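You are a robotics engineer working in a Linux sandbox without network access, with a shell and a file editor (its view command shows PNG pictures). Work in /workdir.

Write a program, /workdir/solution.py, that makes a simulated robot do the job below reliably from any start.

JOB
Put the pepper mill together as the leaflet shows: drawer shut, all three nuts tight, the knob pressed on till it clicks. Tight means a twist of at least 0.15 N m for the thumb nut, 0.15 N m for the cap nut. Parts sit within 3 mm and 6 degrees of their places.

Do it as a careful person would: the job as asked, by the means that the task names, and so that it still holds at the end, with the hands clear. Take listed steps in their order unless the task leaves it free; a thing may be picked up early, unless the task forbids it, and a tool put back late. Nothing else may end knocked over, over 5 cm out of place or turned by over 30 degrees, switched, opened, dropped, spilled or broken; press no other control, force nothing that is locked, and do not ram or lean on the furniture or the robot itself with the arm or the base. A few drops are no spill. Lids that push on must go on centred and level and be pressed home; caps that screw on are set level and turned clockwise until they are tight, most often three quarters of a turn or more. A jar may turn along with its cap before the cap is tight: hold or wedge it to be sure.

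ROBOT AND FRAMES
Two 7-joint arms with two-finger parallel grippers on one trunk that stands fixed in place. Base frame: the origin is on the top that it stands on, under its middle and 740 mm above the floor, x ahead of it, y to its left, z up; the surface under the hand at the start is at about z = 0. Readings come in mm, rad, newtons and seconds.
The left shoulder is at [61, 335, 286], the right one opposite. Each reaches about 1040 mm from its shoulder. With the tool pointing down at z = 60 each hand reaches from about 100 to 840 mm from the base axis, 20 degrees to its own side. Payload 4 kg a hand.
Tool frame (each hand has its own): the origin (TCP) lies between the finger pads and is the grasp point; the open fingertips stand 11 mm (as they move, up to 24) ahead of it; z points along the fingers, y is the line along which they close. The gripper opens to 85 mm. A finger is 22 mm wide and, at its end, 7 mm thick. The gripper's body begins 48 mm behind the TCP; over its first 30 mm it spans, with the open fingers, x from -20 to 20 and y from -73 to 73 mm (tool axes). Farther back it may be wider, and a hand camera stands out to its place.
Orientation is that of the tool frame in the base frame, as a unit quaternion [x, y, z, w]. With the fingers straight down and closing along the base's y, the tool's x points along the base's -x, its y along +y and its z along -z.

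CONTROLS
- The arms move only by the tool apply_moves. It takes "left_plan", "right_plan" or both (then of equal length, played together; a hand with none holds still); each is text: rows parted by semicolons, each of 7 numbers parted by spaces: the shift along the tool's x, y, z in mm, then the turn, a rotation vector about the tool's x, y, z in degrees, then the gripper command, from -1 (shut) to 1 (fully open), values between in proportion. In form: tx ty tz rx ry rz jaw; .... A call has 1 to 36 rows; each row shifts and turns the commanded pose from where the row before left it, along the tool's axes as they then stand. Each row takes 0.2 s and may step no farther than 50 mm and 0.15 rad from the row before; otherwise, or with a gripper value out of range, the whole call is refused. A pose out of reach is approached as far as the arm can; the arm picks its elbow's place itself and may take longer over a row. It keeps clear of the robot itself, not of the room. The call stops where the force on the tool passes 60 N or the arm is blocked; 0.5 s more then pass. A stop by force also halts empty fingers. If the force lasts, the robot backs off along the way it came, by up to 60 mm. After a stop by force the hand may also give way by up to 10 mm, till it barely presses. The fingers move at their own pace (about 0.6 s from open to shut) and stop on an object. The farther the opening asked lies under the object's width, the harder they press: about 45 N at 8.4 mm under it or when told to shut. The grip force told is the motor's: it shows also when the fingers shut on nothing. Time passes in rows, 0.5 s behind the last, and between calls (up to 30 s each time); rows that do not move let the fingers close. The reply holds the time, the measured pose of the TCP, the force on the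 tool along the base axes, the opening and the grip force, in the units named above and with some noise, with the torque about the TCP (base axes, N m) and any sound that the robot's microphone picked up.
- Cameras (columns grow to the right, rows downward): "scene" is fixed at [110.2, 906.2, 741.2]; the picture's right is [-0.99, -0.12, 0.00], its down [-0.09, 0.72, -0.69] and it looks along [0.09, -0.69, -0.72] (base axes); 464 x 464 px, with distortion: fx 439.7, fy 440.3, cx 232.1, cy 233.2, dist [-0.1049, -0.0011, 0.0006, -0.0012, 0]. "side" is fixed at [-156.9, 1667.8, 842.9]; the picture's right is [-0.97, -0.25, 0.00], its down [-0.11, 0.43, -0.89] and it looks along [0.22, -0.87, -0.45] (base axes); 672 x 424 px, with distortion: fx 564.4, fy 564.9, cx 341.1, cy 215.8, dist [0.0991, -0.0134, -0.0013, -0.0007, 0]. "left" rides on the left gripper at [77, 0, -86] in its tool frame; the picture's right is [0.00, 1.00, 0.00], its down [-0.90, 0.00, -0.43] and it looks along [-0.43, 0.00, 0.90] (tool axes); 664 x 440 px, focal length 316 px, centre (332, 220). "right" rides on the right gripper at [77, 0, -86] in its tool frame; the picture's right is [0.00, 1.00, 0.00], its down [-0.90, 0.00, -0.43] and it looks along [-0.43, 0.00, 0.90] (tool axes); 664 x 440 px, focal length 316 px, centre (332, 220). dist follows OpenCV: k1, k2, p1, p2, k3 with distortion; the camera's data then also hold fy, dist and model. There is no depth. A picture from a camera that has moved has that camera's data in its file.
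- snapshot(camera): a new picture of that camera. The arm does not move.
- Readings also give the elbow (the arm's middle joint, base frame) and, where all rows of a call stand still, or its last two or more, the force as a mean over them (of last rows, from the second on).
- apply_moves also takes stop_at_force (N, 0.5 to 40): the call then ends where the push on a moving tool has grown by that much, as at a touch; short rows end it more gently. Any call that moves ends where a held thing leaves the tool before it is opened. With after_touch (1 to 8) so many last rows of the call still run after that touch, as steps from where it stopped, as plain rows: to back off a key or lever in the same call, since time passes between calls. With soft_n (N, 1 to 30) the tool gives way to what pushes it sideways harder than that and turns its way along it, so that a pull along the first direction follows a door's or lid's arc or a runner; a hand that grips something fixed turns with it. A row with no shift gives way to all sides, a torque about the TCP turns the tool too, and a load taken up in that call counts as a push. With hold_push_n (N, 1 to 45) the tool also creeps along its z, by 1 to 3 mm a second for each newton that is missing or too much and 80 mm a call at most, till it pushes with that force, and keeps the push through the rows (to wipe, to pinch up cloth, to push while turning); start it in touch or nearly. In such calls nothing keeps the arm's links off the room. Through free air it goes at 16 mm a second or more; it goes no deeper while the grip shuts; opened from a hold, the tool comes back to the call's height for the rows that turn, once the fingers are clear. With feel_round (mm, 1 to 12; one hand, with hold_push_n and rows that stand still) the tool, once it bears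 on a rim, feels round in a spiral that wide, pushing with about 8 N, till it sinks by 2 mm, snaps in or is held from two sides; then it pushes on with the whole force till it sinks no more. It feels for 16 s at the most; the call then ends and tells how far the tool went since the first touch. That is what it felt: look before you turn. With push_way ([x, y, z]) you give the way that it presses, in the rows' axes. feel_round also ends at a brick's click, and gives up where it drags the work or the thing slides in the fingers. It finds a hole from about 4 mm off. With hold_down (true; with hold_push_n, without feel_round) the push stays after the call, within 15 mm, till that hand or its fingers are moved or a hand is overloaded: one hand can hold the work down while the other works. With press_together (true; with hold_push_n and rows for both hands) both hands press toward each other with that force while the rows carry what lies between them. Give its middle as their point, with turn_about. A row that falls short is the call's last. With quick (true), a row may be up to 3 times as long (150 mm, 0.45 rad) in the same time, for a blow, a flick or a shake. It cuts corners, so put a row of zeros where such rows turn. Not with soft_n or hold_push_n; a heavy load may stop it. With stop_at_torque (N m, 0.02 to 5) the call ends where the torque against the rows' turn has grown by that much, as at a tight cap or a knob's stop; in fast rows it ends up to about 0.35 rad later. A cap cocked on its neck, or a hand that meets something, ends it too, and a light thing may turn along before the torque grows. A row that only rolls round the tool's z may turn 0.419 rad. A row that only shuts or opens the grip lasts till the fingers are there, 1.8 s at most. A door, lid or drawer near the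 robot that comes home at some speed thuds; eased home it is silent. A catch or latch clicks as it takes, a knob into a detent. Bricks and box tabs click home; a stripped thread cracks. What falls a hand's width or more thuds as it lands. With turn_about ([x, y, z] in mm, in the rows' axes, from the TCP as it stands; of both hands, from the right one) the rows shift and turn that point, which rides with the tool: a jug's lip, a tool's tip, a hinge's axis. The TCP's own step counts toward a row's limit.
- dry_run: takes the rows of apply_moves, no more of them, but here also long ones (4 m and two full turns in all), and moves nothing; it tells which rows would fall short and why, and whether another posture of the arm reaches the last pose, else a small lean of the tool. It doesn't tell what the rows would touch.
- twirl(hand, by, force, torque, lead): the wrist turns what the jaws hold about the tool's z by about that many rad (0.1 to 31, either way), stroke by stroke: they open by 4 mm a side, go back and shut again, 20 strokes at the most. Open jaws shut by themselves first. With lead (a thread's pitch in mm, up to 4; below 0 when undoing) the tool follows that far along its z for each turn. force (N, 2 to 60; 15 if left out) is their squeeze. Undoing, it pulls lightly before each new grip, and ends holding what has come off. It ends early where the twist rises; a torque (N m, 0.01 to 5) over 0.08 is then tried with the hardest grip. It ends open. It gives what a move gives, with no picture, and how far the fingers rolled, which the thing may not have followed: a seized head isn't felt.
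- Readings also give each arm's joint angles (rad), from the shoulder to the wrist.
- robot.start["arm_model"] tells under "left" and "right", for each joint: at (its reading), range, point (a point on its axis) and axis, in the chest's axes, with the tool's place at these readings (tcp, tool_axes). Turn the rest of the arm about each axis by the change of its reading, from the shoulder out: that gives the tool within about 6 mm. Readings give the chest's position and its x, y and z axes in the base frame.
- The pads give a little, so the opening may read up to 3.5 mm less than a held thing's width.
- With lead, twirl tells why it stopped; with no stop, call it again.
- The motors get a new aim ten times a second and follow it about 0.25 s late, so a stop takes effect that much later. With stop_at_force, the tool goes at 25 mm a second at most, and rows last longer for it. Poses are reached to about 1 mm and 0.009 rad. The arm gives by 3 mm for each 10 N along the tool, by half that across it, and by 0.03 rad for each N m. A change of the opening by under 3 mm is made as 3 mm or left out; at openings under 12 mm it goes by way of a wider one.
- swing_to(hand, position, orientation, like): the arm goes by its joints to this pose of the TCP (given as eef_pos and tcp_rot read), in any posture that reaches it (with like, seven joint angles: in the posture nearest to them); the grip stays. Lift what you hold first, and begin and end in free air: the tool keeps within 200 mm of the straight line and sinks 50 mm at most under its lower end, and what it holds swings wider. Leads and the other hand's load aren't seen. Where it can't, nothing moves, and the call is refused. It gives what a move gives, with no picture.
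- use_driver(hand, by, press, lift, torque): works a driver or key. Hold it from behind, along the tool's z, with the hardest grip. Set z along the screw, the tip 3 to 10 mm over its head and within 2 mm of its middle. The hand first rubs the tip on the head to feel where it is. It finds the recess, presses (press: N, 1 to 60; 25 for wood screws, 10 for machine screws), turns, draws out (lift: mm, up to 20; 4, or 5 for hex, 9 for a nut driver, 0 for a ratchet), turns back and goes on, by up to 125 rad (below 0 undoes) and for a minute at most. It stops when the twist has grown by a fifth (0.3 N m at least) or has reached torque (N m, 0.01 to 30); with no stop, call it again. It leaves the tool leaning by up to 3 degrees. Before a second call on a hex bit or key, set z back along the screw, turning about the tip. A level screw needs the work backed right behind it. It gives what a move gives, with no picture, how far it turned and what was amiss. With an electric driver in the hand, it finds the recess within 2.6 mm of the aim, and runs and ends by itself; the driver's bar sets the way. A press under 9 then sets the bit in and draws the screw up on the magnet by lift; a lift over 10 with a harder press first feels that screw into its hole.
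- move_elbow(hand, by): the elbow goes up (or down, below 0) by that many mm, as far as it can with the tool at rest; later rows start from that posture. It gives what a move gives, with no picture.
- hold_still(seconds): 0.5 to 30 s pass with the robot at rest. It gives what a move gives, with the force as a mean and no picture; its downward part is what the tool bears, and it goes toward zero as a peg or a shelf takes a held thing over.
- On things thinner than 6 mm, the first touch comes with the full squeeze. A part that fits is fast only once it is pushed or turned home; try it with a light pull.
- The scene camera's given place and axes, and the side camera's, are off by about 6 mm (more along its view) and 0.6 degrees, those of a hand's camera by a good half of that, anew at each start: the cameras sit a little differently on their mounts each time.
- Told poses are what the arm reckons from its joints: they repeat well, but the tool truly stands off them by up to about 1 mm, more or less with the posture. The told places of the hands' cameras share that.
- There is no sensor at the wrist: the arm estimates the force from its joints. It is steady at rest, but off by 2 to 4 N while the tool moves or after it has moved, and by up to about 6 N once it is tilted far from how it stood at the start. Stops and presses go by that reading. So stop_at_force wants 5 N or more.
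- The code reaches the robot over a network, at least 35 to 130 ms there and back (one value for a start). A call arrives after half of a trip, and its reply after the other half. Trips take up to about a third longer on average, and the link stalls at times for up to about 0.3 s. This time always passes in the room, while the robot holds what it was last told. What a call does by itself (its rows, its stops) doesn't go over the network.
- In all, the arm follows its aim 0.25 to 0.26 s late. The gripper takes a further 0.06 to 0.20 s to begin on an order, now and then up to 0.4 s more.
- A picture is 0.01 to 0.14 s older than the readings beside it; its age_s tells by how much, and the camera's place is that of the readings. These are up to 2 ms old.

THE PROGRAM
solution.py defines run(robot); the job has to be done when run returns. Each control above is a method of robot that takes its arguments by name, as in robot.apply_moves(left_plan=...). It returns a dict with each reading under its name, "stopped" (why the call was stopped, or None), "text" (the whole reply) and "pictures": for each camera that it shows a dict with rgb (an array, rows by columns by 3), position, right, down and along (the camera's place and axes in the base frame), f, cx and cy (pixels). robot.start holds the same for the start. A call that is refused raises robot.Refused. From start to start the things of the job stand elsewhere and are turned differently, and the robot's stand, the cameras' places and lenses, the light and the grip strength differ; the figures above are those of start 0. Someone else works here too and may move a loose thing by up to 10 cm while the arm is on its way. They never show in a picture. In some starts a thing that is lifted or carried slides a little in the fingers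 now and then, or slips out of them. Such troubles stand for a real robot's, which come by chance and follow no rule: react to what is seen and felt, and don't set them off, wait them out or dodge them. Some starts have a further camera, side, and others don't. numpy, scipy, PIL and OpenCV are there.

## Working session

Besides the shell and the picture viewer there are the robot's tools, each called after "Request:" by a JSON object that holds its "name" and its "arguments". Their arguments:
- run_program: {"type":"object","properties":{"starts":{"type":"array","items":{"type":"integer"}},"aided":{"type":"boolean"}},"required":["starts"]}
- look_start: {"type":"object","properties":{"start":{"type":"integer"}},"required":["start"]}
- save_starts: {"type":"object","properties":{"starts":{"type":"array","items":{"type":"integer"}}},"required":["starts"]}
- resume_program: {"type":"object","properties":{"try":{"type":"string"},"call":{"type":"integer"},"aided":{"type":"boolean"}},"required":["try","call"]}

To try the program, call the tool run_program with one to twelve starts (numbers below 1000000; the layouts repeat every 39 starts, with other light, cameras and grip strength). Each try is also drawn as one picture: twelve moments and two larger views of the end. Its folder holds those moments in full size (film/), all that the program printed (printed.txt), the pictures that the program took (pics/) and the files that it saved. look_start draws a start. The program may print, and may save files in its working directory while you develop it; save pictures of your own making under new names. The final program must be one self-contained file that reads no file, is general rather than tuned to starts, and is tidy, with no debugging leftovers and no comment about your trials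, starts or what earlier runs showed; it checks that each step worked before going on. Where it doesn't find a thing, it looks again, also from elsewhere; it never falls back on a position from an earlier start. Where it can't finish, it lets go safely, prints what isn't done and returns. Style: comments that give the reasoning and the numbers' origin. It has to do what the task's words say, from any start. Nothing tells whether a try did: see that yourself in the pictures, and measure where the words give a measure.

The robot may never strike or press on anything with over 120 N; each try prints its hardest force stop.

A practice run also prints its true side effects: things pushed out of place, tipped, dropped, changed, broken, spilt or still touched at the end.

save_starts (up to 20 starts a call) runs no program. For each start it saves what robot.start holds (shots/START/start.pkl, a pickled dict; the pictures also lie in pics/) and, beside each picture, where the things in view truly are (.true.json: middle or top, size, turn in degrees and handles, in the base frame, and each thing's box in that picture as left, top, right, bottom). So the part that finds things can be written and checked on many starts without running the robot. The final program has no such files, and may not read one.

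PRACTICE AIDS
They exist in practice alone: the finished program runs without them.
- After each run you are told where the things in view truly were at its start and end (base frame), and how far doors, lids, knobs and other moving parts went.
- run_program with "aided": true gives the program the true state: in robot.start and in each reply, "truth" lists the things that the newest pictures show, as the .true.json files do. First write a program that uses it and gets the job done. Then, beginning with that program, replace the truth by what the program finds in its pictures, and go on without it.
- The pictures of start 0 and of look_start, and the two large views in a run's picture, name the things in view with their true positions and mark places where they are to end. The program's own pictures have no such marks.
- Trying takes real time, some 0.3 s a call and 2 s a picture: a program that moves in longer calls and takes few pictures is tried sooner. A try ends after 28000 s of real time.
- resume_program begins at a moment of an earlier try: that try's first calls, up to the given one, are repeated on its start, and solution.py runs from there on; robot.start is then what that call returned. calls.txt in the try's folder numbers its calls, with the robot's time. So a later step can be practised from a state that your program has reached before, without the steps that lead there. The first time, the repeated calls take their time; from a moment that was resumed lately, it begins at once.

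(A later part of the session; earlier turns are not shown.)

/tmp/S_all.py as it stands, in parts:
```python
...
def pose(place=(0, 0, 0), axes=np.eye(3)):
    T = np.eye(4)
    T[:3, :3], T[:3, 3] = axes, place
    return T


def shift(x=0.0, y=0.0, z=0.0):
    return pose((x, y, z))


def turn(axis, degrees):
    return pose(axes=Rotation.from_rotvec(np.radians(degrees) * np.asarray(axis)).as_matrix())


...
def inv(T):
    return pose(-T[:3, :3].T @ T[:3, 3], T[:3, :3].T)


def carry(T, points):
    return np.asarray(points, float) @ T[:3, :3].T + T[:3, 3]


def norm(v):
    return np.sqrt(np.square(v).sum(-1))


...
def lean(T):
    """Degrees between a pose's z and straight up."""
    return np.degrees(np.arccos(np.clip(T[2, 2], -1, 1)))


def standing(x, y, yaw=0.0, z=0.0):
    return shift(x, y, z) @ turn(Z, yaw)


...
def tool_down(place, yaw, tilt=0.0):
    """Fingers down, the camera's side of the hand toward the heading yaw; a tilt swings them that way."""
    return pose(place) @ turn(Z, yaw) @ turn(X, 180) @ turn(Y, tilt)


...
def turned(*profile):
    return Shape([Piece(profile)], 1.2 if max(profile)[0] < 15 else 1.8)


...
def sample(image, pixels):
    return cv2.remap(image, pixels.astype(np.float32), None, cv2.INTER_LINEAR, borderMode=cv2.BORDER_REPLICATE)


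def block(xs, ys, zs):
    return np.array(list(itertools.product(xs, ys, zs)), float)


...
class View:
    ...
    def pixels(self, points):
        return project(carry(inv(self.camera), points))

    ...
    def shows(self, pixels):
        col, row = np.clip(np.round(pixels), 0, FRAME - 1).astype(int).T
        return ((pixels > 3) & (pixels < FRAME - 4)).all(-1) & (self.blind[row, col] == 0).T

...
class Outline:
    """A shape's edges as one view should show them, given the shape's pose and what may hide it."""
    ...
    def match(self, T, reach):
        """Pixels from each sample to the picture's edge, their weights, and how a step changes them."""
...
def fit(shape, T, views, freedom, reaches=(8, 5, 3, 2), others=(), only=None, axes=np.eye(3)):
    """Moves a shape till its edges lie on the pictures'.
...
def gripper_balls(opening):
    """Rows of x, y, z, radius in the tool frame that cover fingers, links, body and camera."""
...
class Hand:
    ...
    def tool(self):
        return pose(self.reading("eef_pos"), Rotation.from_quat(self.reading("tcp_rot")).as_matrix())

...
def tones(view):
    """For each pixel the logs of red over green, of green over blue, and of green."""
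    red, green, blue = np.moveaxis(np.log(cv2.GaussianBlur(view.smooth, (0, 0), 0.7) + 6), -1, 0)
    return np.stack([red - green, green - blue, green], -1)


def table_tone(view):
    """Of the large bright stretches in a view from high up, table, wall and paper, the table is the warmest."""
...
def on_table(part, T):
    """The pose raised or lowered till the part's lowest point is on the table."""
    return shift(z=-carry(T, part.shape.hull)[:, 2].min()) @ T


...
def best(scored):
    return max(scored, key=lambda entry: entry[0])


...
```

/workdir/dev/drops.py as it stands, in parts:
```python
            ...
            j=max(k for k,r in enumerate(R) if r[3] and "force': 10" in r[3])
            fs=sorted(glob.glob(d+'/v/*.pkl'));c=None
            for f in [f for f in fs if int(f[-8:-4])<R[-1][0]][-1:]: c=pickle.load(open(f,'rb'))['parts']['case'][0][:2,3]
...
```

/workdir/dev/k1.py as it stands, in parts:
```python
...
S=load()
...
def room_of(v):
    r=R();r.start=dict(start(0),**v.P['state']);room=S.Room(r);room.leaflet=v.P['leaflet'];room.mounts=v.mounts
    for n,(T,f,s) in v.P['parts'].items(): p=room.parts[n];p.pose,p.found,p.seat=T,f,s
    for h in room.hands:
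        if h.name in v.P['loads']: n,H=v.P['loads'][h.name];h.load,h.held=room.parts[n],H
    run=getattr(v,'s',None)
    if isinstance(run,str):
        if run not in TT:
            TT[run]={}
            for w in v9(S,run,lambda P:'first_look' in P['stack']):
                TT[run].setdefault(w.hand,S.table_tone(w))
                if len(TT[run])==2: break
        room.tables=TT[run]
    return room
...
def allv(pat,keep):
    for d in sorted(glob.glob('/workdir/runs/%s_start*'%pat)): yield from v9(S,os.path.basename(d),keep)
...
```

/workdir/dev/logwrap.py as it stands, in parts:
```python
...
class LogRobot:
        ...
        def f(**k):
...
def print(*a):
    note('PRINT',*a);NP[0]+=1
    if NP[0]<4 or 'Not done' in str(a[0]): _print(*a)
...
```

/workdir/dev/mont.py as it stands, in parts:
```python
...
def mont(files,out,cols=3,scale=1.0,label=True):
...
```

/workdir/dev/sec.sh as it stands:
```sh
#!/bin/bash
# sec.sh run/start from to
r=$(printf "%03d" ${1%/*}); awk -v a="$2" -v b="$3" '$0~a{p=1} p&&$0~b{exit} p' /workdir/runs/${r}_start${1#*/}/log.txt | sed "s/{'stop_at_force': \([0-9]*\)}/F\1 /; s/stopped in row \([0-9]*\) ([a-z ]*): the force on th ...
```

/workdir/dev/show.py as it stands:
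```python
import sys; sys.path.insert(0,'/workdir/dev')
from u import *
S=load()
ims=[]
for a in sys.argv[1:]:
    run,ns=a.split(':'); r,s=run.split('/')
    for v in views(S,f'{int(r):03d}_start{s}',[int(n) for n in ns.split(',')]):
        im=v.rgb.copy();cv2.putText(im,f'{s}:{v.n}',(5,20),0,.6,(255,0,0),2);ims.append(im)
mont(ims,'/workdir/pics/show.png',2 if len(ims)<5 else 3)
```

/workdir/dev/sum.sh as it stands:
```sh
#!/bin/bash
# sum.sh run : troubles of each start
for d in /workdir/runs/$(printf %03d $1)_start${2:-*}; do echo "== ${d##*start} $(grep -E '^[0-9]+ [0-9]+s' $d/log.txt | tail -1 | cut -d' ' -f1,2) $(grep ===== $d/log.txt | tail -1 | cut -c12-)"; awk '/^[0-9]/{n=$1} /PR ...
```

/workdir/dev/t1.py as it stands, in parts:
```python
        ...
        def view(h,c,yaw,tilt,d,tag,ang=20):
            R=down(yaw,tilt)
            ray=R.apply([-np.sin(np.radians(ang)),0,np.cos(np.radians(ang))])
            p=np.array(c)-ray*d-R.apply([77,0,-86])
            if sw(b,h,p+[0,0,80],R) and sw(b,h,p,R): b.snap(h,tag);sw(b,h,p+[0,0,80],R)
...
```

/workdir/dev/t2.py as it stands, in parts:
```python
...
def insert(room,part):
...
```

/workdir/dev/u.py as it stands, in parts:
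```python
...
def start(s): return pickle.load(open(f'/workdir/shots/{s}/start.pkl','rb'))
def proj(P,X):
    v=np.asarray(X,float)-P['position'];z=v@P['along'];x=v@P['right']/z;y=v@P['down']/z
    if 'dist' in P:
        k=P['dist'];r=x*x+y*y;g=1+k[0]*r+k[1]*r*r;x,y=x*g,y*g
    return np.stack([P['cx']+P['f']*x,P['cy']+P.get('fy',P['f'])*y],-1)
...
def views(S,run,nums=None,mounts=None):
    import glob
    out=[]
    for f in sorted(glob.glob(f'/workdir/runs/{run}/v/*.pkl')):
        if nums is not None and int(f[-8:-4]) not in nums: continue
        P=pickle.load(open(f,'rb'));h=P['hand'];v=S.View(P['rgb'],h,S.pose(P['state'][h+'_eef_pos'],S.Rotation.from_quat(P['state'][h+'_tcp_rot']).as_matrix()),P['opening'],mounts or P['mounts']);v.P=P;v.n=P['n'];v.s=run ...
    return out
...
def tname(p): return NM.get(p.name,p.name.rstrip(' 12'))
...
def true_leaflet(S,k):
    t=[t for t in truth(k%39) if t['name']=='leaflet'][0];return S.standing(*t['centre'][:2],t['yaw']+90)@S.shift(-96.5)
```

View /workdir/pics/k.png

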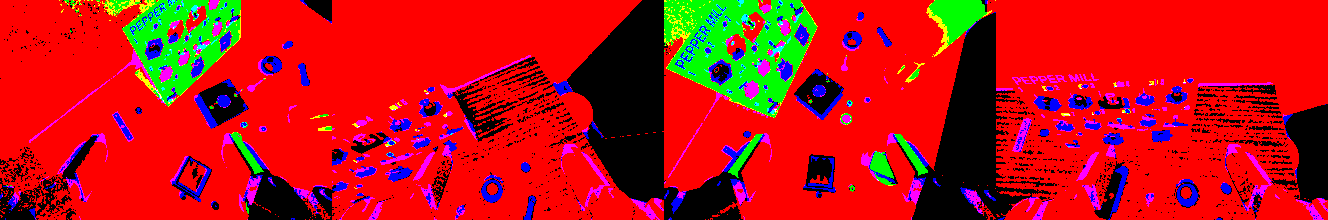

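```bash
cd /workdir/dev; cat > m2.py <<'E'
from k1 import *
from scipy import ndimage
def tone2(view):
    seen = S.tones(view)[220:][view.blind[220:] == 0]
    seen = seen[seen[:, 2] > np.percentile(seen[:, 2], 85) - 0.7]
    warmth = seen[:, 0] + seen[:, 1]
    levels = np.arange(-0.3, 0.9, 0.01)
    counts = ndimage.gaussian_filter1d(np.histogram(warmth, levels)[0].astype(float), 2)
    peaks = (counts == ndimage.maximum_filter1d(counts, 13)) & (counts > 0.25 * counts.max())
    return np.median(seen[np.abs(warmth - levels[:-1][peaks][-1]) < 0.07], 0)
FV={}
for d in sorted(glob.glob('/workdir/runs/01[0134]_start*')):
    run=os.path.basename(d);fs=sorted(glob.glob(d+'/v/*.pkl'))[:4]
    vs=[v for v in views(S,run,[int(f[-8:-4]) for f in fs]) if 'first_look' in v.P.get('stack',[])]
    k=int(run[9:]);L=true_leaflet(S,k);out=[]
    for v in vs:
        g=S.carry(L,S.block(np.arange(-330,-20,8),np.arange(-380,381,8),[0]));px=v.pixels(g);ok=v.shows(px)
        ref=np.median(S.sample(S.tones(v),px[ok][None])[0],0) if ok.sum()>20 else np.full(3,np.nan)
        a,b=S.table_tone(v),tone2(v);out.append('%s ref %.2f %.2f old %.2f new %.2f'%(v.hand[0],ref[0],ref[1],(a-ref)[:2].sum(),(b-ref)[:2].sum()))
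    print(run[1:].replace('_start','/'),' | '.join(out))
E
python3 m2.py
```

```text
10/10 l ref 0.10 0.26 old 0.00 new -0.00 | r ref 0.12 0.26 old -0.00 new -0.01
10/11 l ref 0.18 0.22 old 0.00 new -0.01 | r ref 0.12 0.18 old 0.01 new -0.00
10/13 l ref 0.07 0.18 old 0.01 new -0.00 | r ref 0.15 0.24 old -0.00 new -0.01
10/15 l ref 0.17 0.29 old -0.01 new -0.02 | r ref 0.15 0.29 old 0.01 new 0.00
10/16 l ref 0.06 0.16 old 0.01 new 0.00 | r ref 0.08 0.16 old 0.01 new 0.00 | l ref 0.06 0.16 old 0.01 new 0.01 | r ref 0.08 0.16 old 0.01 new -0.00
10/2 l ref 0.10 0.22 old 0.01 new 0.01 | r ref 0.14 0.26 old 0.02 new 0.01
10/3 l ref 0.16 0.31 old -0.01 new -0.01 | r ref 0.18 0.31 old 0.01 new 0.00
10/5 l ref 0.12 0.23 old 0.01 new -0.00 | r ref 0.13 0.20 old 0.01 new 0.00
10/7 l ref 0.21 0.32 old -0.01 new -0.02 | r ref 0.18 0.27 old 0.01 new -0.00
10/9 l ref 0.14 0.24 old 0.00 new -0.01 | r ref 0.17 0.26 old 0.01 new 0.00
11/17 l ref 0.16 0.24 old 0.00 new 0.00 | r ref 0.14 0.25 old 0.01 new 0.01
11/20 l ref 0.15 0.28 old -0.00 new -0.01 | r ref 0.18 0.30 old 0.01 new 0.00
11/21 l ref 0.12 0.18 old 0.01 new -0.00 | r ref 0.16 0.21 old 0.02 new 0.01
11/22 l ref 0.15 0.22 old 0.00 new -0.00 | r ref 0.11 0.18 old 0.02 new 0.01
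11/24 l ref 0.06 0.21 old 0.01 new 0.00 | r ref 0.12 0.23 old 0.01 new 0.00
11/26 l ref 0.16 0.27 old -0.01 new -0.01 | r ref 0.17 0.29 old 0.00 new -0.01
11/28 l ref 0.13 0.21 old 0.01 new 0.00 | r ref 0.11 0.23 old 0.01 new 0.01
11/30 l ref 0.15 0.23 old -0.01 new -0.01 | r ref 0.11 0.23 old -0.00 new -0.01
11/32 l ref 0.11 0.24 old 0.00 new -0.01 | r ref 0.12 0.24 old 0.01 new 0.00
11/33 l ref 0.14 0.22 old 0.00 new -0.00 | r ref 0.12 0.24 old 0.00 new -0.00
11/34 l ref 0.16 0.27 old 0.01 new -0.00 | r ref 0.15 0.26 old 0.00 new 0.00
11/35 l ref 0.11 0.18 old 0.01 new -0.00 | r ref 0.09 0.17 old 0.00 new -0.00
13/32 l ref 0.11 0.24 old 0.00 new -0.01 | r ref 0.12 0.24 old 0.01 new 0.01
13/34 l ref 0.16 0.27 old 0.01 new -0.00 | r ref 0.15 0.26 old 0.00 new 0.00
13/35 l ref 0.11 0.18 old 0.01 new -0.00 | r ref 0.09 0.17 old 0.00 new -0.00
13/36 l ref 0.11 0.22 old -0.00 new -0.02 | r ref 0.16 0.26 old -0.00 new -0.00
13/37 l ref 0.15 0.23 old 0.01 new 0.01 | r ref 0.18 0.25 old 0.01 new 0.01
13/39 l ref 0.08 0.19 old 0.00 new -0.01 | r ref 0.10 0.22 old 0.01 new 0.00
13/40 l ref 0.10 0.16 old 0.01 new 0.00 | r ref 0.17 0.24 old 0.01 new 0.00
13/43 l ref 0.15 0.24 old 0.00 new -0.00 | r ref 0.10 0.23 old 0.01 new -0.00
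13/45 l ref 0.12 0.20 old 0.00 new -0.00 | r ref 0.12 0.20 old 0.00 new -0.00
13/47 l ref 0.12 0.25 old -0.00 new -0.01 | r ref 0.12 0.23 old -0.01 new -0.01
13/56 l ref 0.08 0.21 old 0.01 new 0.00 | r ref 0.12 0.22 old 0.01 new 0.01
13/60 l ref 0.15 0.28 old 0.01 new -0.00 | r ref 0.19 0.28 old 0.02 new 0.01
14/41 l ref 0.08 0.21 old 0.01 new 0.00 | r ref 0.10 0.23 old 0.02 new 0.01
14/42 l ref 0.10 0.18 old 0.00 new -0.01 | r ref 0.08 0.16 old -0.13 new 0.00 | l ref 0.10 0.18 old -0.00 new -0.01 | r ref 0.08 0.16 old 0.01 new 0.01
14/44 l ref 0.10 0.17 old 0.00 new -0.01 | r ref 0.11 0.17 old 0.01 new -0.00
14/46 l ref 0.16 0.21 old -0.01 new -0.02 | r ref 0.13 0.24 old 0.00 new -0.00
14/48 l ref 0.15 0.25 old 0.01 new -0.00 | r ref 0.09 0.21 old 0.01 new 0.00
14/49 l ref 0.15 0.28 old -0.00 new -0.00 | r ref 0.16 0.26 old 0.00 new -0.01
14/51 l ref 0.11 0.22 old -0.00 new -0.01 | r ref 0.15 0.23 old 0.00 new -0.01
14/53 l ref 0.21 0.30 old 0.00 new -0.00 | r ref 0.18 0.28 old 0.01 new 0.00
14/57 l ref 0.09 0.18 old 0.01 new -0.00 | r ref 0.12 0.19 old 0.00 new -0.00
14/58 l ref 0.08 0.18 old -0.00 new -0.01 | r ref 0.12 0.19 old -0.01 new -0.00
14/62 l ref 0.07 0.16 old 0.00 new -0.00 | r ref 0.08 0.17 old 0.01 new -0.00
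14/64 l ref 0.13 0.25 old -0.00 new -0.01 | r ref 0.17 0.26 old 0.01 new 0.00
```

```bash
cd /workdir/dev; cat > m3.py <<'E'
from k1 import *
ims=[]
for k in (0,1,2,4):
    st=start(k);P=st['pictures']['scene'];P={a:(np.array(b) if isinstance(b,list) else b) for a,b in P.items()}
    for h in S.HANDS:
        T=S.pose(st[h+'_eef_pos'],S.Rotation.from_quat(st[h+'_tcp_rot']).as_matrix());B=S.gripper_balls(85);B=B[B[:,3]>14];c=S.carry(T,B[:,:3]);px=proj(P,c);r=B[:,3]*P['f']/((c-P['position'])@P['along'])
        lo=(px.min(0)-35).astype(int);hi=(px.max(0)+35).astype(int)
        if lo.min()<0 or (hi>P['rgb'].shape[1::-1]).any(): continue
        z=440/(hi-lo).max();im=cv2.resize(P['rgb'][lo[1]:hi[1],lo[0]:hi[0]],None,fx=z,fy=z,interpolation=cv2.INTER_CUBIC);im=(255*(im/255.)**.6).astype(np.uint8)
        for q,rr in zip(px,r): cv2.circle(im,tuple(((q-lo)*z).astype(int)),int(rr*z),(0,255,0),1)
        ims.append(im)
mont(ims[:4],'/workdir/pics/k.png',4,label=False)
E
python3 m3.py; cd ..; dev/sec.sh 14/57 "^440 " "=== fit_crank" | grep "F10" | cut -c1-150; dev/sec.sh 14/64 "=== fit_knob" "=== shut" | grep "# lo\|PRINT\|tip\|F10\|F6" | cut -c1-190; grep calib runs/014_start64/log.txt
```

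```text
448 1146s apply l F10 [390.0 307.2 27.6] yaw90.2 tilt0.3 F[3.3 -0.8 1.0] Tz0.11 w32.8 
602 1758s apply l F10 [226.9 -45.4 153.6] yaw-69.0 tilt0.0 F[-1.5 -0.3 3.6] Tz0.16 w60.4 
   # tip [69.9 -0.51 149.0] off [0.6 -0.6 0.0]
   # loose knob [0.73] [0.1 0.0 -0.0] 0
   # loose knob [0.41] [0.4 0.2 -0.0] 0
620 1783s apply r F10 [298.1 -482.0 32.2] yaw-60.3 tilt0.2 F[-0.2 0.4 0.5] Tz0.22 w42.2 
   # load knob False 0.74 0.91 [-3.11 -0.27 -1.19] [12.31 7.04 0.78] before [0.7 -1.0 -0.3] 0 after [0.2 -0.6 0.4]
   # PRINT fit_knob: the knob has slid in the fingers
   # load knob True 0.94 0.96 [-0.04 -0.01 -0.02] [-0.01 -0.01 -0.0] before [-0.7 0.3 -0.0] 14 after [-0.7 0.3 -0.0]
632 1804s apply r F6 [372.3 -151.7 32.3] yaw30.1 tilt14.3 F[0.5 1.0 6.9] Tz0.17 w26.1 
   # loose knob [0.48] [-0.2 0.2 -0.0] 0
   # tip [69.9 -0.46 149.0] off [0.6 -0.4 0.0]
   # loose knob [0.62] [-0.1 -0.5 -0.0] 0
   # loose knob [0.49] [-0.3 -0.5 -0.0] 0
651 1832s apply l F10 [378.7 -148.1 32.8] yaw-44.9 tilt0.2 F[-0.5 1.3 3.0] Tz-0.08 w41.6 
   # load knob True 0.72 0.71 [0.4 0.02 -0.0] [0.05 -0.04 -0.0] before [0.1 0.0 0.2] 0 after [0.2 -0.3 0.2]
   # load knob False 0.72 0.88 [-0.04 0.16 -3.25] [6.79 -6.77 -0.39] before [0.0 -0.6 0.1] 0 after [0.9 -2.9 3.2]
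   # PRINT fit_knob: the knob has slid in the fingers
   # load knob False 0.71 0.88 [-2.85 -0.13 3.51] [-1.83 1.85 -0.03] before [0.2 -2.5 3.1] 10 after [-0.4 0.3 -0.9]
667 1851s apply l F6 [249.7 -223.6 32.8] yaw-74.8 tilt7.3 F[0.0 1.5 5.1] Tz-0.23 w25.1 
   # loose knob [0.58] [-0.3 -0.8 -0.0] 0
   # tip [69.9 -0.43 149.0] off [0.6 -0.4 0.0]
   # loose knob [0.64] [-0.7 -1.0 -0.0] 0
   # loose knob [0.51] [-0.3 -0.9 -0.0] 0
685 1872s apply l F10 [250.7 -227.7 32.3] yaw-105.0 tilt0.2 F[0.5 0.1 2.3] Tz-0.14 w42.2 
   # load knob False 0.66 0.82 [-5.52 0.17 0.43] [4.16 -15.15 -0.59] before [0.1 -0.5 0.2] 0 after [-0.6 0.7 -0.8]
   # PRINT fit_knob: the knob has slid in the fingers
   # load knob True 0.99 0.96 [-0.0 -0.1 -0.05] [0.0 0.03 0.0] before [-0.6 0.2 -1.5] 16 after [-0.5 0.3 -1.4]
697 1889s apply l F6 [347.5 -172.9 33.1] yaw-44.8 tilt15.7 F[-1.1 2.6 6.0] Tz-0.06 w26.1 
   # loose knob [0.54] [-0.3 -0.1 -0.0] 0
   # tip [69.9 -0.32 149.0] off [0.6 -0.4 0.0]
   # loose knob [0.66] [0.3 -0.2 -0.0] 0
   # loose knob [0.47] [-0.0 -0.0 -0.0] 0
715 1911s apply l F10 [353.7 -179.5 32.0] yaw-30.0 tilt0.2 F[-0.2 1.2 2.2] Tz0.13 w42.2 
   # load knob True 0.81 0.78 [0.15 0.13 0.0] [-0.02 -0.03 -0.0] before [0.0 -0.8 0.1] 0 after [-0.0 -1.0 0.1]
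   # load knob True 0.75 0.74 [-0.4 -0.31 -0.02] [-0.02 0.02 -0.0] before [-0.4 -0.9 -0.7] 0 after [-0.3 -0.4 -0.7]
726 1926s apply l F6 [255.1 -108.0 168.9] yaw-65.2 tilt0.1 F[0.6 0.3 3.1] Tz-0.01 w26.1 !! STOP 20
   # ===== calibrate
   # calib [0.76, -0.74, 8.08, -0.44, 0.41, 0.06] [221.97, -44.76, 0.0, -0.04, -0.01, -92.1] [0.93, 0.96, 0.92, 0.9]
   # calib [-0.79, -1.85, -7.68, 0.04, 0.05, 0.11] [222.04, -45.3, 0.0, -0.07, -0.01, -92.32] [0.85, 0.86, 0.84, 0.82]
   # ===== calibrate
```

View /workdir/pics/k.png

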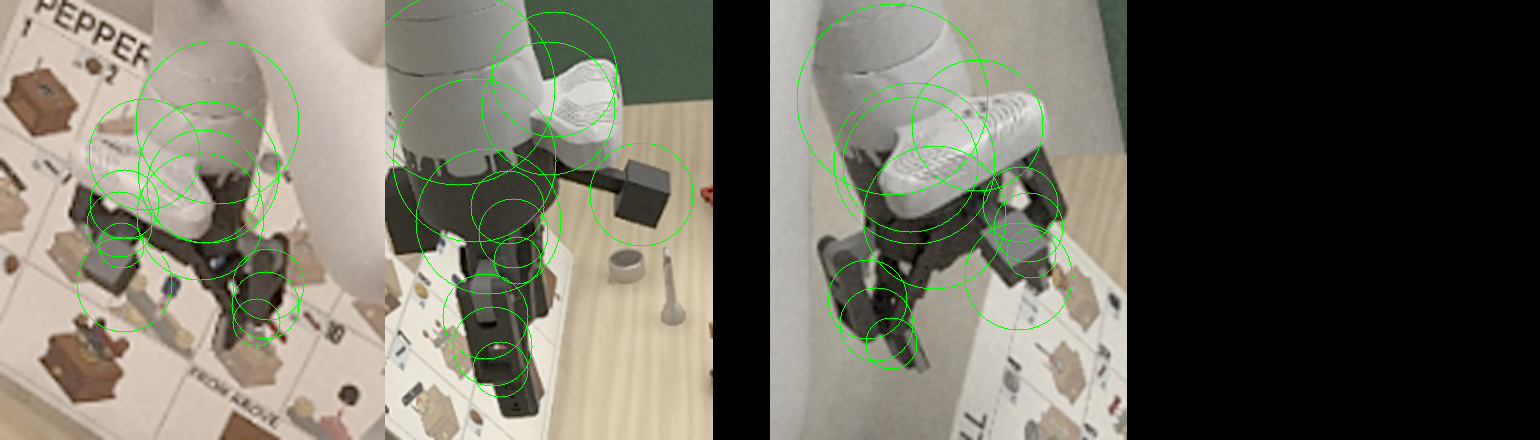

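```bash
cd /workdir/dev; python3 show.py 14/57:383,446 14/64:626,657 2>&1; ls ../runs/014_start57/v | tr '\n' ' ' | grep -o "04[34][0-9].pkl" | tr '\n' ' '; cd ..; dev/sec.sh 14/57 "=== stack spacer" "=== fit_crank" | grep "F10" | cut -c1-150; python3 - <<'E'
import sys;sys.path.insert(0,'/workdir/dev')
from k1 import *
v=views(S,'014_start57',[383])[0];room=room_of(v);T=S.tool_down((390.2,307,40.4),60.2)
for p in room.parts.values():
    q=S.carry(S.inv(T)@p.pose,p.shape.samples[:,0]);r=S.norm(q[:,:2]);k=(r+.2*q[:,2]).argmin()
    if r.min()<90: print(p.name,q[k],r[k])
print(v.P['state']['left_joint angles'],v.P['state']['left_elbow'])
E
```

```text
0434.pkl 0437.pkl 0443.pkl 0446.pkl 385 1067s apply l F10 [390.4 307.1 40.4] yaw60.2 tilt0.2 F[1.2 -0.5 1.2] Tz-0.08 w32.8 !! STOP 8
394 1078s apply l F10 [390.0 306.3 40.6] yaw60.2 tilt0.1 F[0.5 -0.7 2.5] Tz-0.16 w32.8 !! STOP 8
403 1090s apply l F10 [390.8 306.7 40.3] yaw60.1 tilt0.4 F[0.1 -0.1 -0.1] Tz0.00 w32.8 !! STOP 8
412 1101s apply l F10 [390.5 306.5 40.1] yaw60.2 tilt0.3 F[2.0 -0.8 3.1] Tz-0.02 w32.8 !! STOP 8
421 1112s apply l F10 [390.2 306.6 40.1] yaw60.3 tilt0.4 F[2.1 -1.5 2.4] Tz0.06 w32.8 !! STOP 8
430 1123s apply l F10 [389.9 306.7 40.1] yaw75.0 tilt0.4 F[0.4 -1.0 4.1] Tz-0.01 w32.8 !! STOP 8
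439 1134s apply l F10 [390.3 306.4 40.5] yaw59.8 tilt0.1 F[0.1 -0.3 2.1] Tz0.04 w32.8 !! STOP 8
448 1146s apply l F10 [390.0 307.2 27.6] yaw90.2 tilt0.3 F[3.3 -0.8 1.0] Tz0.11 w32.8 
case [-37.07  15.96 -29.6 ] 40.36212296958755
drawer [-53.09  21.19  -2.8 ] 57.16631390393447
ring burr [-80.47  14.79 -39.6 ] 81.81757826583478
shaft [ -96.18   18.73 -105.6 ] 97.98307252968061
hopper [-64.43  11.86 -58.4 ] 65.51368554207953
bridge [-42.39   8.02 -68.89] 43.13935875376514
thumb nut 2 [-45.79   2.28 -82.6 ] 45.847895828992165
spacer [ 0.77  4.86 23.4 ] 4.918362174354664
[0.079, 0.475, 0.016, 2.215, -0.014, 0.452, -1.103] [252.0, 320.0, 659.9]
```

View /workdir/pics/show.png

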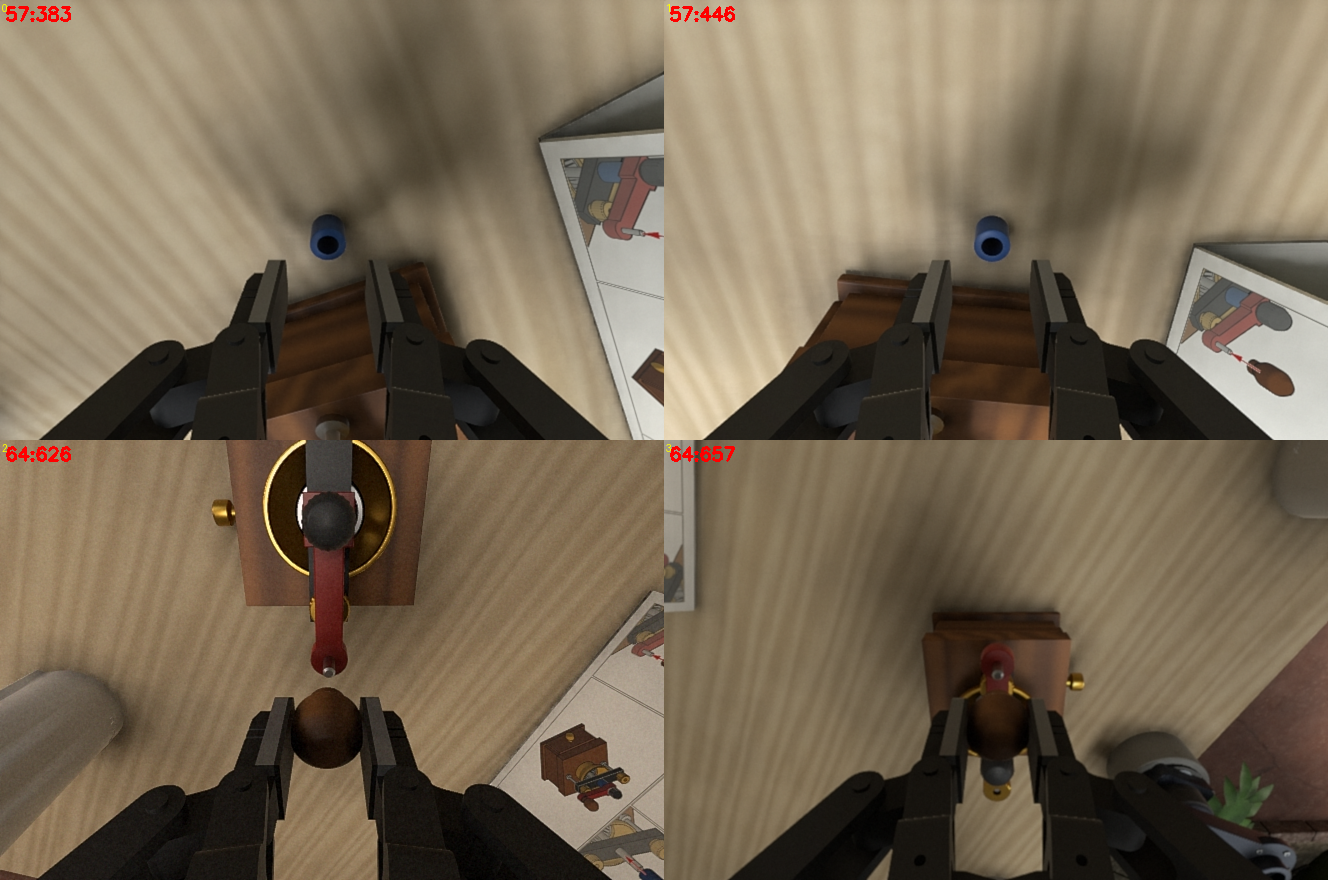

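```bash
cd /workdir/dev; cat >> k1.py <<'E'
def dots(v,p,T,label,size=300,others=()):
    o=S.Outline(p.shape,T,v,others);miss,w,_,_=o.match(T,2)
    px=v.pixels(S.carry(T,o.points));lo=np.maximum(px.min(0)-12,0).astype(int);hi=(px.max(0)+12).astype(int);z=size/(hi-lo).max()
    im=cv2.resize(v.rgb[lo[1]:hi[1],lo[0]:hi[0]],None,fx=z,fy=z,interpolation=cv2.INTER_CUBIC);im=(255*(im/255.)**.7).astype(np.uint8)
    for q,m,ww in zip(px,miss,w): cv2.circle(im,tuple((((q-lo+.5)*z-.5)*16).astype(int)),22,(0,255,0) if ww>.7 and abs(m)<1 else (255,0,0) if ww<=.7 else (0,0,255),-1,cv2.LINE_AA,4)
    cv2.putText(im,label,(2,14),0,.45,(255,255,0),1);return im
E
cat > m4.py <<'E'
from k1 import *
ims=[]
for run,ns in (('014_start64',[626,657,660,691]),('011_start35',[547,748,778]),('013_start36',[506]),('013_start60',[542]),('013_start39',[619])):
    for v in views(S,run,ns):
        room=room_of(v);h=[h for h in room.hands if h.load][0];p=h.load;row=[]
        for fr in ((2,.5,.2,.3,.3,.5),(2,.5,1,.3,.3,.5),(2,.5,3,.3,.3,.5),(2,.5,.2,.3,5,.5)):
            T,s=S.fit(p.shape,v.tool@h.held,[v],fr,(5,3,2),axes=v.tool[:3,:3]);row.append('%.2f %s %.0f'%(s,np.round((S.inv(v.tool)@T-h.held)[:3,3],1),S.lean(T)))
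            if len(row)==1: ims.append(dots(v,p,T,f'{run[9:]}:{v.n} {s:.2f}'))
        print(run,v.n,*row,sep=' | ')
mont(ims,'/workdir/pics/k.png',5,label=False)
E
python3 m4.py
```

```text
014_start64 | 626 | 0.74 [ 0.6 -0.3 -0. ] 0 | 0.75 [ 0.9 -0.3 -0.4] 0 | 0.77 [ 1.  -0.3 -0.5] 0 | 0.83 [ 0.7 -0.3 -0. ] 1
014_start64 | 657 | 0.72 [ 0.4  0.  -0. ] 0 | 0.71 [ 0.5  0.  -0.2] 0 | 0.72 [ 0.7 -0.  -0.4] 0 | 0.74 [ 0. -0. -0.] 2
014_start64 | 660 | 0.72 [-0.3 -0.4  0. ] 0 | 0.67 [-0.4 -0.4  0.1] 0 | 0.73 [-0.2 -0.5 -0.2] 0 | 0.75 [-0.5 -0.5  0. ] 1
014_start64 | 691 | 0.66 [0.2 0.2 0. ] 0 | 0.70 [-0.4  0.4  0.8] 0 | 0.77 [-1.   0.5  1.5] 0 | 0.54 [-0.8  0.1  0.1] 2
011_start35 | 547 | 0.71 [ 0.4  0.2 -0. ] 0 | 0.72 [ 0.6  0.2 -0.2] 0 | 0.72 [ 0.6  0.2 -0.3] 0 | 0.71 [ 0.3  0.2 -0. ] 1
011_start35 | 748 | 0.72 [ 0.   0.1 -0. ] 0 | 0.75 [ 0.4  0.1 -0.4] 0 | 0.76 [ 0.5  0.1 -0.6] 0 | 0.80 [0.3 0.1 0. ] 1
011_start35 | 778 | 0.67 [ 0.   0.1 -0.1] 0 | 0.74 [ 0.9  0.  -1.1] 0 | 0.67 [ 1.7 -0.  -1.9] 0 | 0.82 [ 1.6  0.  -0.1] 6
013_start36 | 506 | 0.64 [ 0.  -0.1  0. ] 0 | 0.63 [ 0.7 -0.  -1.7] 0 | 0.65 [ 1.3 -0.  -2.6] 0 | 0.59 [-0.2  0.  -0. ] 1
013_start60 | 542 | 0.71 [ 0.2 -0.3 -0. ] 0 | 0.63 [ 0.4 -0.3 -0.3] 0 | 0.68 [ 0.7 -0.2 -0.6] 0 | 0.84 [ 0.6 -0.1  0. ] 3
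013_start39 | 619 | 0.73 [ 0.1  0.2 -0.1] 0 | 0.71 [ 1.   0.3 -1. ] 0 | 0.69 [ 1.5  0.3 -1.6] 0 | 0.77 [ 0.1  0.2 -0. ] 0
```

View /workdir/pics/k.png

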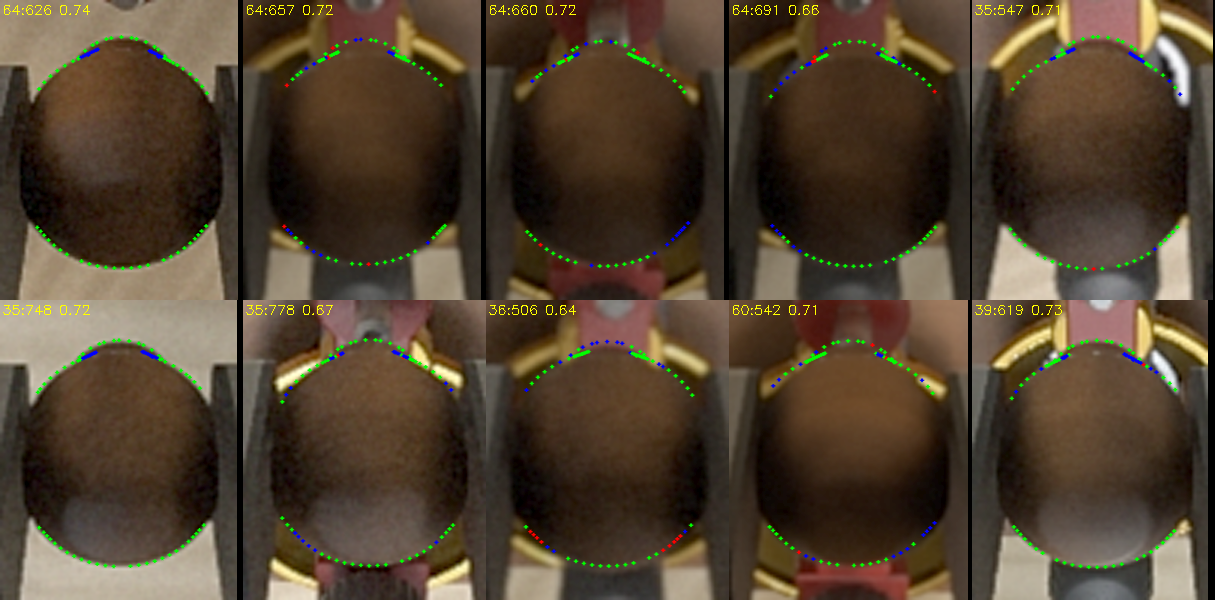

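```bash
cd /workdir; for s in 41 44 46 48; do N=60 dev/sum.sh 14 $s | grep -v "heard\|slipped out" | tail -n +21 | cut -c1-90; done; cd dev; cat > m5.py <<'E'
from k1 import *
ims=[];keep=[]
for v in allv('014',lambda P:P['target'] in('knob','cap nut') and P['stack'][-1] in('take','put_down') and P['hand'] not in P['loads']):
    room=room_of(v);p=room.parts[v.P['target']];t=[t for t in v.P['truth'] if t['name']==tname(p)]
    if not t or not 30<t[0]['tilt']<150: continue
    t=t[0];L=S.on_table(p,S.turn(S.Y,t['tilt'])@S.pose(-p.shape.middle))
    s,T=S.best(S.fit(p.shape,S.standing(*t['centre'][:2],y)@L,[v],(3,3,.1,0,0,12),(7,4,2))[::-1] for y in range(0,360,15))
    ims.append(dots(v,p,T,f"{v.s[9:]}:{v.n} {s:.2f} t{t['tilt']}",240))
mont(ims[:18],'/workdir/pics/k.png',6,label=False)
E
python3 m5.py; cd ..; dev/sec.sh 14/49 "^113 " "^127 " | cut -c1-140 | tail -12
```

```text
  348 SETTLE hopper 0.69 lean 68 [-0.1, -1.4, -0.6] 66
  369 topple: the hopper is not where it was
  379 SETTLE hopper 0.68 lean 68 [1.1, -0.1, -0.6] 66
  408 SETTLE hopper 0.88 lean 0 [0.8, -0.4, 0.2] 0
  408 DROP done hopper [0.8, -0.4, 0.2] 0
  422 DROP crank
  437 SETTLE crank 0.96 lean 0 [0.1, -0.6, -0.0] 0
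  437 DROP done crank [0.1, -0.6, -0.0] 0
  290 DROP done shaft [0.1, 0.2, -0.4] 0
  303 DROP spacer
  318 SETTLE spacer 0.94 lean 90 [0.1, 0.4, -0.1] 90
  347 SETTLE spacer 0.97 lean 0 [-0.2, 0.1, -0.4] 180
  347 DROP done spacer [-0.2, 0.1, -0.4] 180
  261 SETTLE knob 0.73 lean 180 [0.3, -0.8, -0.1] 180
  292 SETTLE knob 0.8 lean 67 [0.2, -0.6, -0.1] 66
  322 SETTLE knob 0.58 lean 67 [1.9, -0.2, -2.0] 0
  326 topple: the knob or a neighbour of it has been moved
  326 DROP done knob [0.5, -0.8, -0.0] 0
  339 DROP thumb nut 1
  353 SETTLE thumb nut 1 0.85 lean 180 [0.2, 1.3, -0.3] 180
  386 SETTLE thumb nut 1 0.94 lean 90 [-0.1, -0.6, -0.2] 90
  417 SETTLE thumb nut 1 0.98 lean 0 [0.5, 0.3, -0.1] 0
  417 DROP done thumb nut 1 [0.5, 0.3, -0.1] 0
  348 SETTLE drawer 0.78 lean 0 [0.5, 0.4, -0.3] 0
  348 DROP done drawer [0.5, 0.4, -0.3] 0
  363 DROP knob
  378 SETTLE knob 0.75 lean 136 [-1.0, 0.2, 0.5] 135
  382 topple: the knob or a neighbour of it has been moved
  409 SETTLE knob 0.8 lean 90 [0.2, -1.4, -0.0] 90
  439 SETTLE knob 0.89 lean 0 [-0.7, 0.2, -0.2] 0
  439 DROP done knob [-0.7, 0.2, -0.2] 0
118 snap left
   # loose knob [0.92] [0.7 1.0 -0.2] 90
119 259s apply l [283.6 -164.8 70.1] yaw-93.8 tilt15.2 F[0.7 1.1 0.7] Tz0.11 w42.4 
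120 260s apply l [283.3 -165.1 70.8] yaw-93.8 tilt15.2 F[1.1 1.2 0.7] Tz0.14 w42.4 
121 snap left
   # loose knob [0.91] [0.6 1.0 -0.2] 90
122 262s apply l [283.0 -164.7 65.6] yaw-93.8 tilt15.2 F[0.5 1.7 0.7] Tz0.06 w42.4 
123 265s apply l F10 [283.9 -155.2 31.6] yaw-93.8 tilt15.2 F[1.0 1.3 0.0] Tz0.07 w42.4 
124 266s apply l [283.9 -155.2 31.5] yaw-93.8 tilt15.2 F[1.0 1.3 0.1] Tz0.07 w30.0 
125 267s apply l [283.9 -155.2 31.5] yaw-93.8 tilt15.2 F[1.1 1.3 0.0] Tz0.07 w42.4 
   # PRINT topple: the fingers did not close on the knob as they should
126 269s apply l [282.8 -166.2 70.7] yaw-93.8 tilt15.1 F[0.4 0.7 -1.8] Tz0.18 w42.4 Traceback (most recent call last):
  File "/workdir/dev/m5.py", line 8, in <module>
    ims.append(dots(v,p,T,f"{v.s[9:]}:{v.n} {s:.2f} t{t['tilt']}",240))
               ~~~~^^^^^^^^^^^^^^^^^^^^^^^^^^^^^^^^^^^^^^^^^^^^^^^^^^^
  File "/workdir/dev/k1.py", line 32, in dots
    o=S.Outline(p.shape,T,v,others);miss,w,_,_=o.match(T,2)
                                               ~~~~~~~^^^^^
  File "/tmp/S_all.py", line 460, in match
    offsets, step = self.view.steps(pixels, normals, reach)
                    ~~~~~~~~~~~~~~~^^^^^^^^^^^^^^^^^^^^^^^^
  File "/tmp/S_all.py", line 436, in steps
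    values = sum(sample(self.smooth, line + k * sideways) for k in (-1, 0, 1)) / 3
             ~~~^^^^^^^^^^^^^^^^^^^^^^^^^^^^^^^^^^^^^^^^^^^^^^^^^^^^^^^^^^^^^^
  File "/tmp/S_all.py", line 436, in <genexpr>
    values = sum(sample(self.smooth, line + k * sideways) for k in (-1, 0, 1)) / 3
                 ~~~~~~^^^^^^^^^^^^^^^^^^^^^^^^^^^^^^^^^^
  File "/tmp/S_all.py", line 378, in sample
    return cv2.remap(image, pixels.astype(np.float32), None, cv2.INTER_LINEAR, borderMode=cv2.BORDER_REPLICATE)
           ~~~~~~~~~^^^^^^^^^^^^^^^^^^^^^^^^^^^^^^^^^^^^^^^^^^^^^^^^^^^^^^^^^^^^^^^^^^^^^^^^^^^^^^^^^^^^^^^^^^^
cv2.error: OpenCV(4.12.0) /io/opencv/modules/imgproc/src/imgwarp.cpp:1703: error: (-215:Assertion failed) !_map1.empty() in function 'remap'
```

View /workdir/pics/k.png

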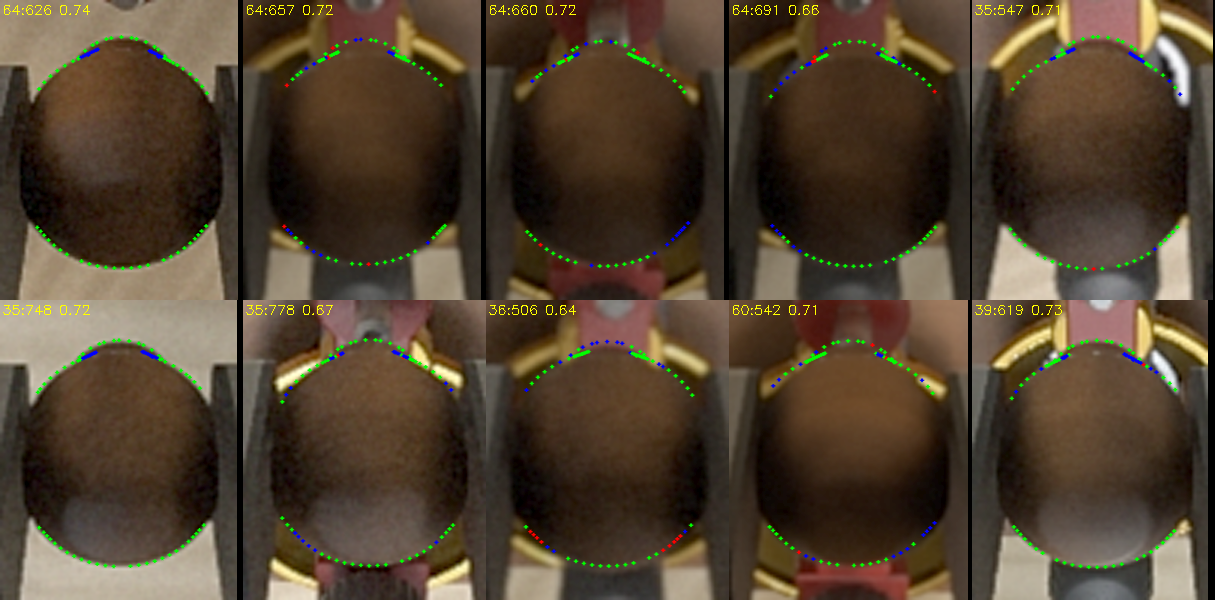

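```bash
cd /workdir/dev; sed -i "s/in('take','put_down')/in('take','put_down','look_aslant')/; s/^    ims.append/    if s>.3: ims.append/; s/not 30<t\[0\]\['tilt'\]<150/not(30<t[0]['tilt']<150 or v.P['stack'][-1]=='look_aslant')/; s/ims\[:18\]/ims[::2][:18]/" m5.py; python3 m5.py
```

```text
(no output)
```

View /workdir/pics/k.png

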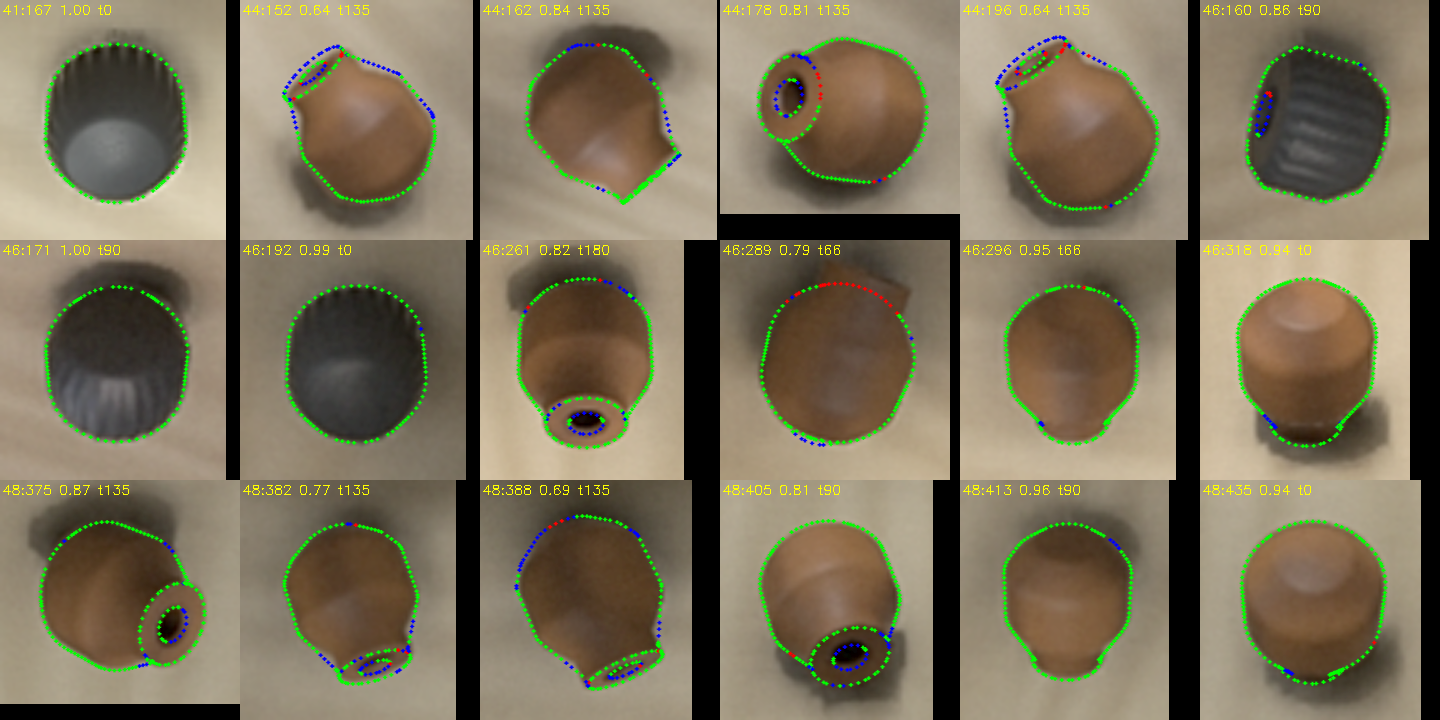

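```bash
cd /workdir/dev; cat > m6.py <<'E'
from k1 import *
items=[]
def mk(q): return S.turned((q[6],0),(q[0],0),(q[0],q[1]),(q[3],q[2]),(q[3],q[4]),(q[5],30),(0,30),(0,16),(q[6],16))
q=np.array([7.5,4.5,12,12.9,23.5,6.5,3.7]);sh=mk(q)
for v in allv('014',lambda P:P['target']=='knob' and P['stack'][-1] in('take','look_aslant') and P['hand'] not in P['loads']):
    t=[t for t in v.P['truth'] if t['name']=='wooden knob']
    if not t or not(30<t[0]['tilt']<150 or v.P['stack'][-1]=='look_aslant'): continue
    t=t[0];L=S.turn(S.Y,t['tilt'])@S.pose(-sh.middle);L=S.shift(z=-S.carry(L,sh.hull)[:,2].min())@L
    s,T=S.best(S.fit(sh,S.standing(*t['centre'][:2],y)@L,[v],(3,3,.1,0,0,12),(7,4,2))[::-1] for y in range(0,360,20))
    if s>.6: items.append((v,T))
items=items[::2];print(len(items))
def score(q):
    sh=mk(q);tot=[]
    for v,T in items:
        T,_=S.fit(sh,T,[v],(3,3,.3,0,0,5),(3,));m,w,_,_=S.Outline(sh,T,v).match(T,2.5);tot.append(np.mean(w*np.exp(-(m/.8)**2)))
    return np.mean(tot)
b=score(q)
for step in (.6,.3):
    for i in range(7):
        for d in (step,-step):
            while True:
                r=q.copy();r[i]+=d*(.3 if i==3 else 1);s=score(r)
                if s<=b: break
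                q,b=r,s
    print(q,b,flush=True)
E
time timeout 560 python3 m6.py
```

```text
15
[ 7.5  4.5 12.  12.9 22.9  5.3  4.3] 0.698119602287193
[ 7.8  4.2 12.  12.9 22.6  5.   4.3] 0.7292457531729468
real	0m12.999s
user	0m12.574s
sys	0m0.528s
```

```bash
cd /workdir/dev; cat > m7.py <<'E'
exec(open('m6.py').read().split('def score')[0])
loads=[]
for v in allv('01[34]',lambda P:P['loads'].get(P['hand'],[0])[0]=='knob' and P['stack'][-1]=='sight_work'):
    H=v.P['loads'][v.hand][1]
    if S.lean(v.tool@H)<2: loads.append((v,v.tool@H))
loads=loads[::2];print(len(loads))
def mk(q): return S.turned((4.3,0),(q[0],0),(q[0],q[1]),(q[3],q[2]),(q[3],q[4]),(q[6],26.5),(q[5],30),(0,30),(0,16),(4.3,16))
def score(q,show=False):
    sh=mk(q);tot=[];ss=[]
    for k,(v,T) in enumerate(items+loads):
        T,s=S.fit(sh,T,[v],(3,3,.3,0,0,5),(3,)) if k<len(items) else S.fit(sh,T,[v],(2,.5,.2,.3,.3,.5),(5,3,2),axes=v.tool[:3,:3])
        m,w,_,_=S.Outline(sh,T,v).match(T,2.5);tot.append(np.mean(w*np.exp(-(m/.8)**2)));ss.append(s)
    if show: print(np.sort(ss[:len(items)]),np.sort(ss[len(items):]))
    return np.mean(tot)
q=np.array([7.8,4.2,12,12.9,22.6,5.5,9.5]);b=score(q)
for step in (.6,.3):
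    for i in range(7):
        for d in (step,-step):
            while True:
                r=q.copy();r[i]+=d*(.3 if i==3 else 1);s=score(r)
                if s<=b: break
                q,b=r,s
    print(q,b,flush=True)
score(q,True)
E
time timeout 560 python3 m7.py
```

```text
15
19
[ 7.8  4.2 11.4 12.9 23.2  4.9 10.1] 0.7076004117556848
[ 7.8   4.5  11.7  12.81 22.9   4.6  10.1 ] 0.7217044677955843
[0.71 0.83 0.83 0.85 0.87 0.89 0.9  0.91 0.91 0.91 0.91 0.93 0.93 0.94 0.96] [0.62 0.7  0.76 0.8  0.83 0.86 0.87 0.88 0.89 0.89 0.9  0.9  0.9  0.91 0.92 0.93 0.94 0.95 0.96]
real	0m28.410s
user	0m25.189s
sys	0m1.941s
```

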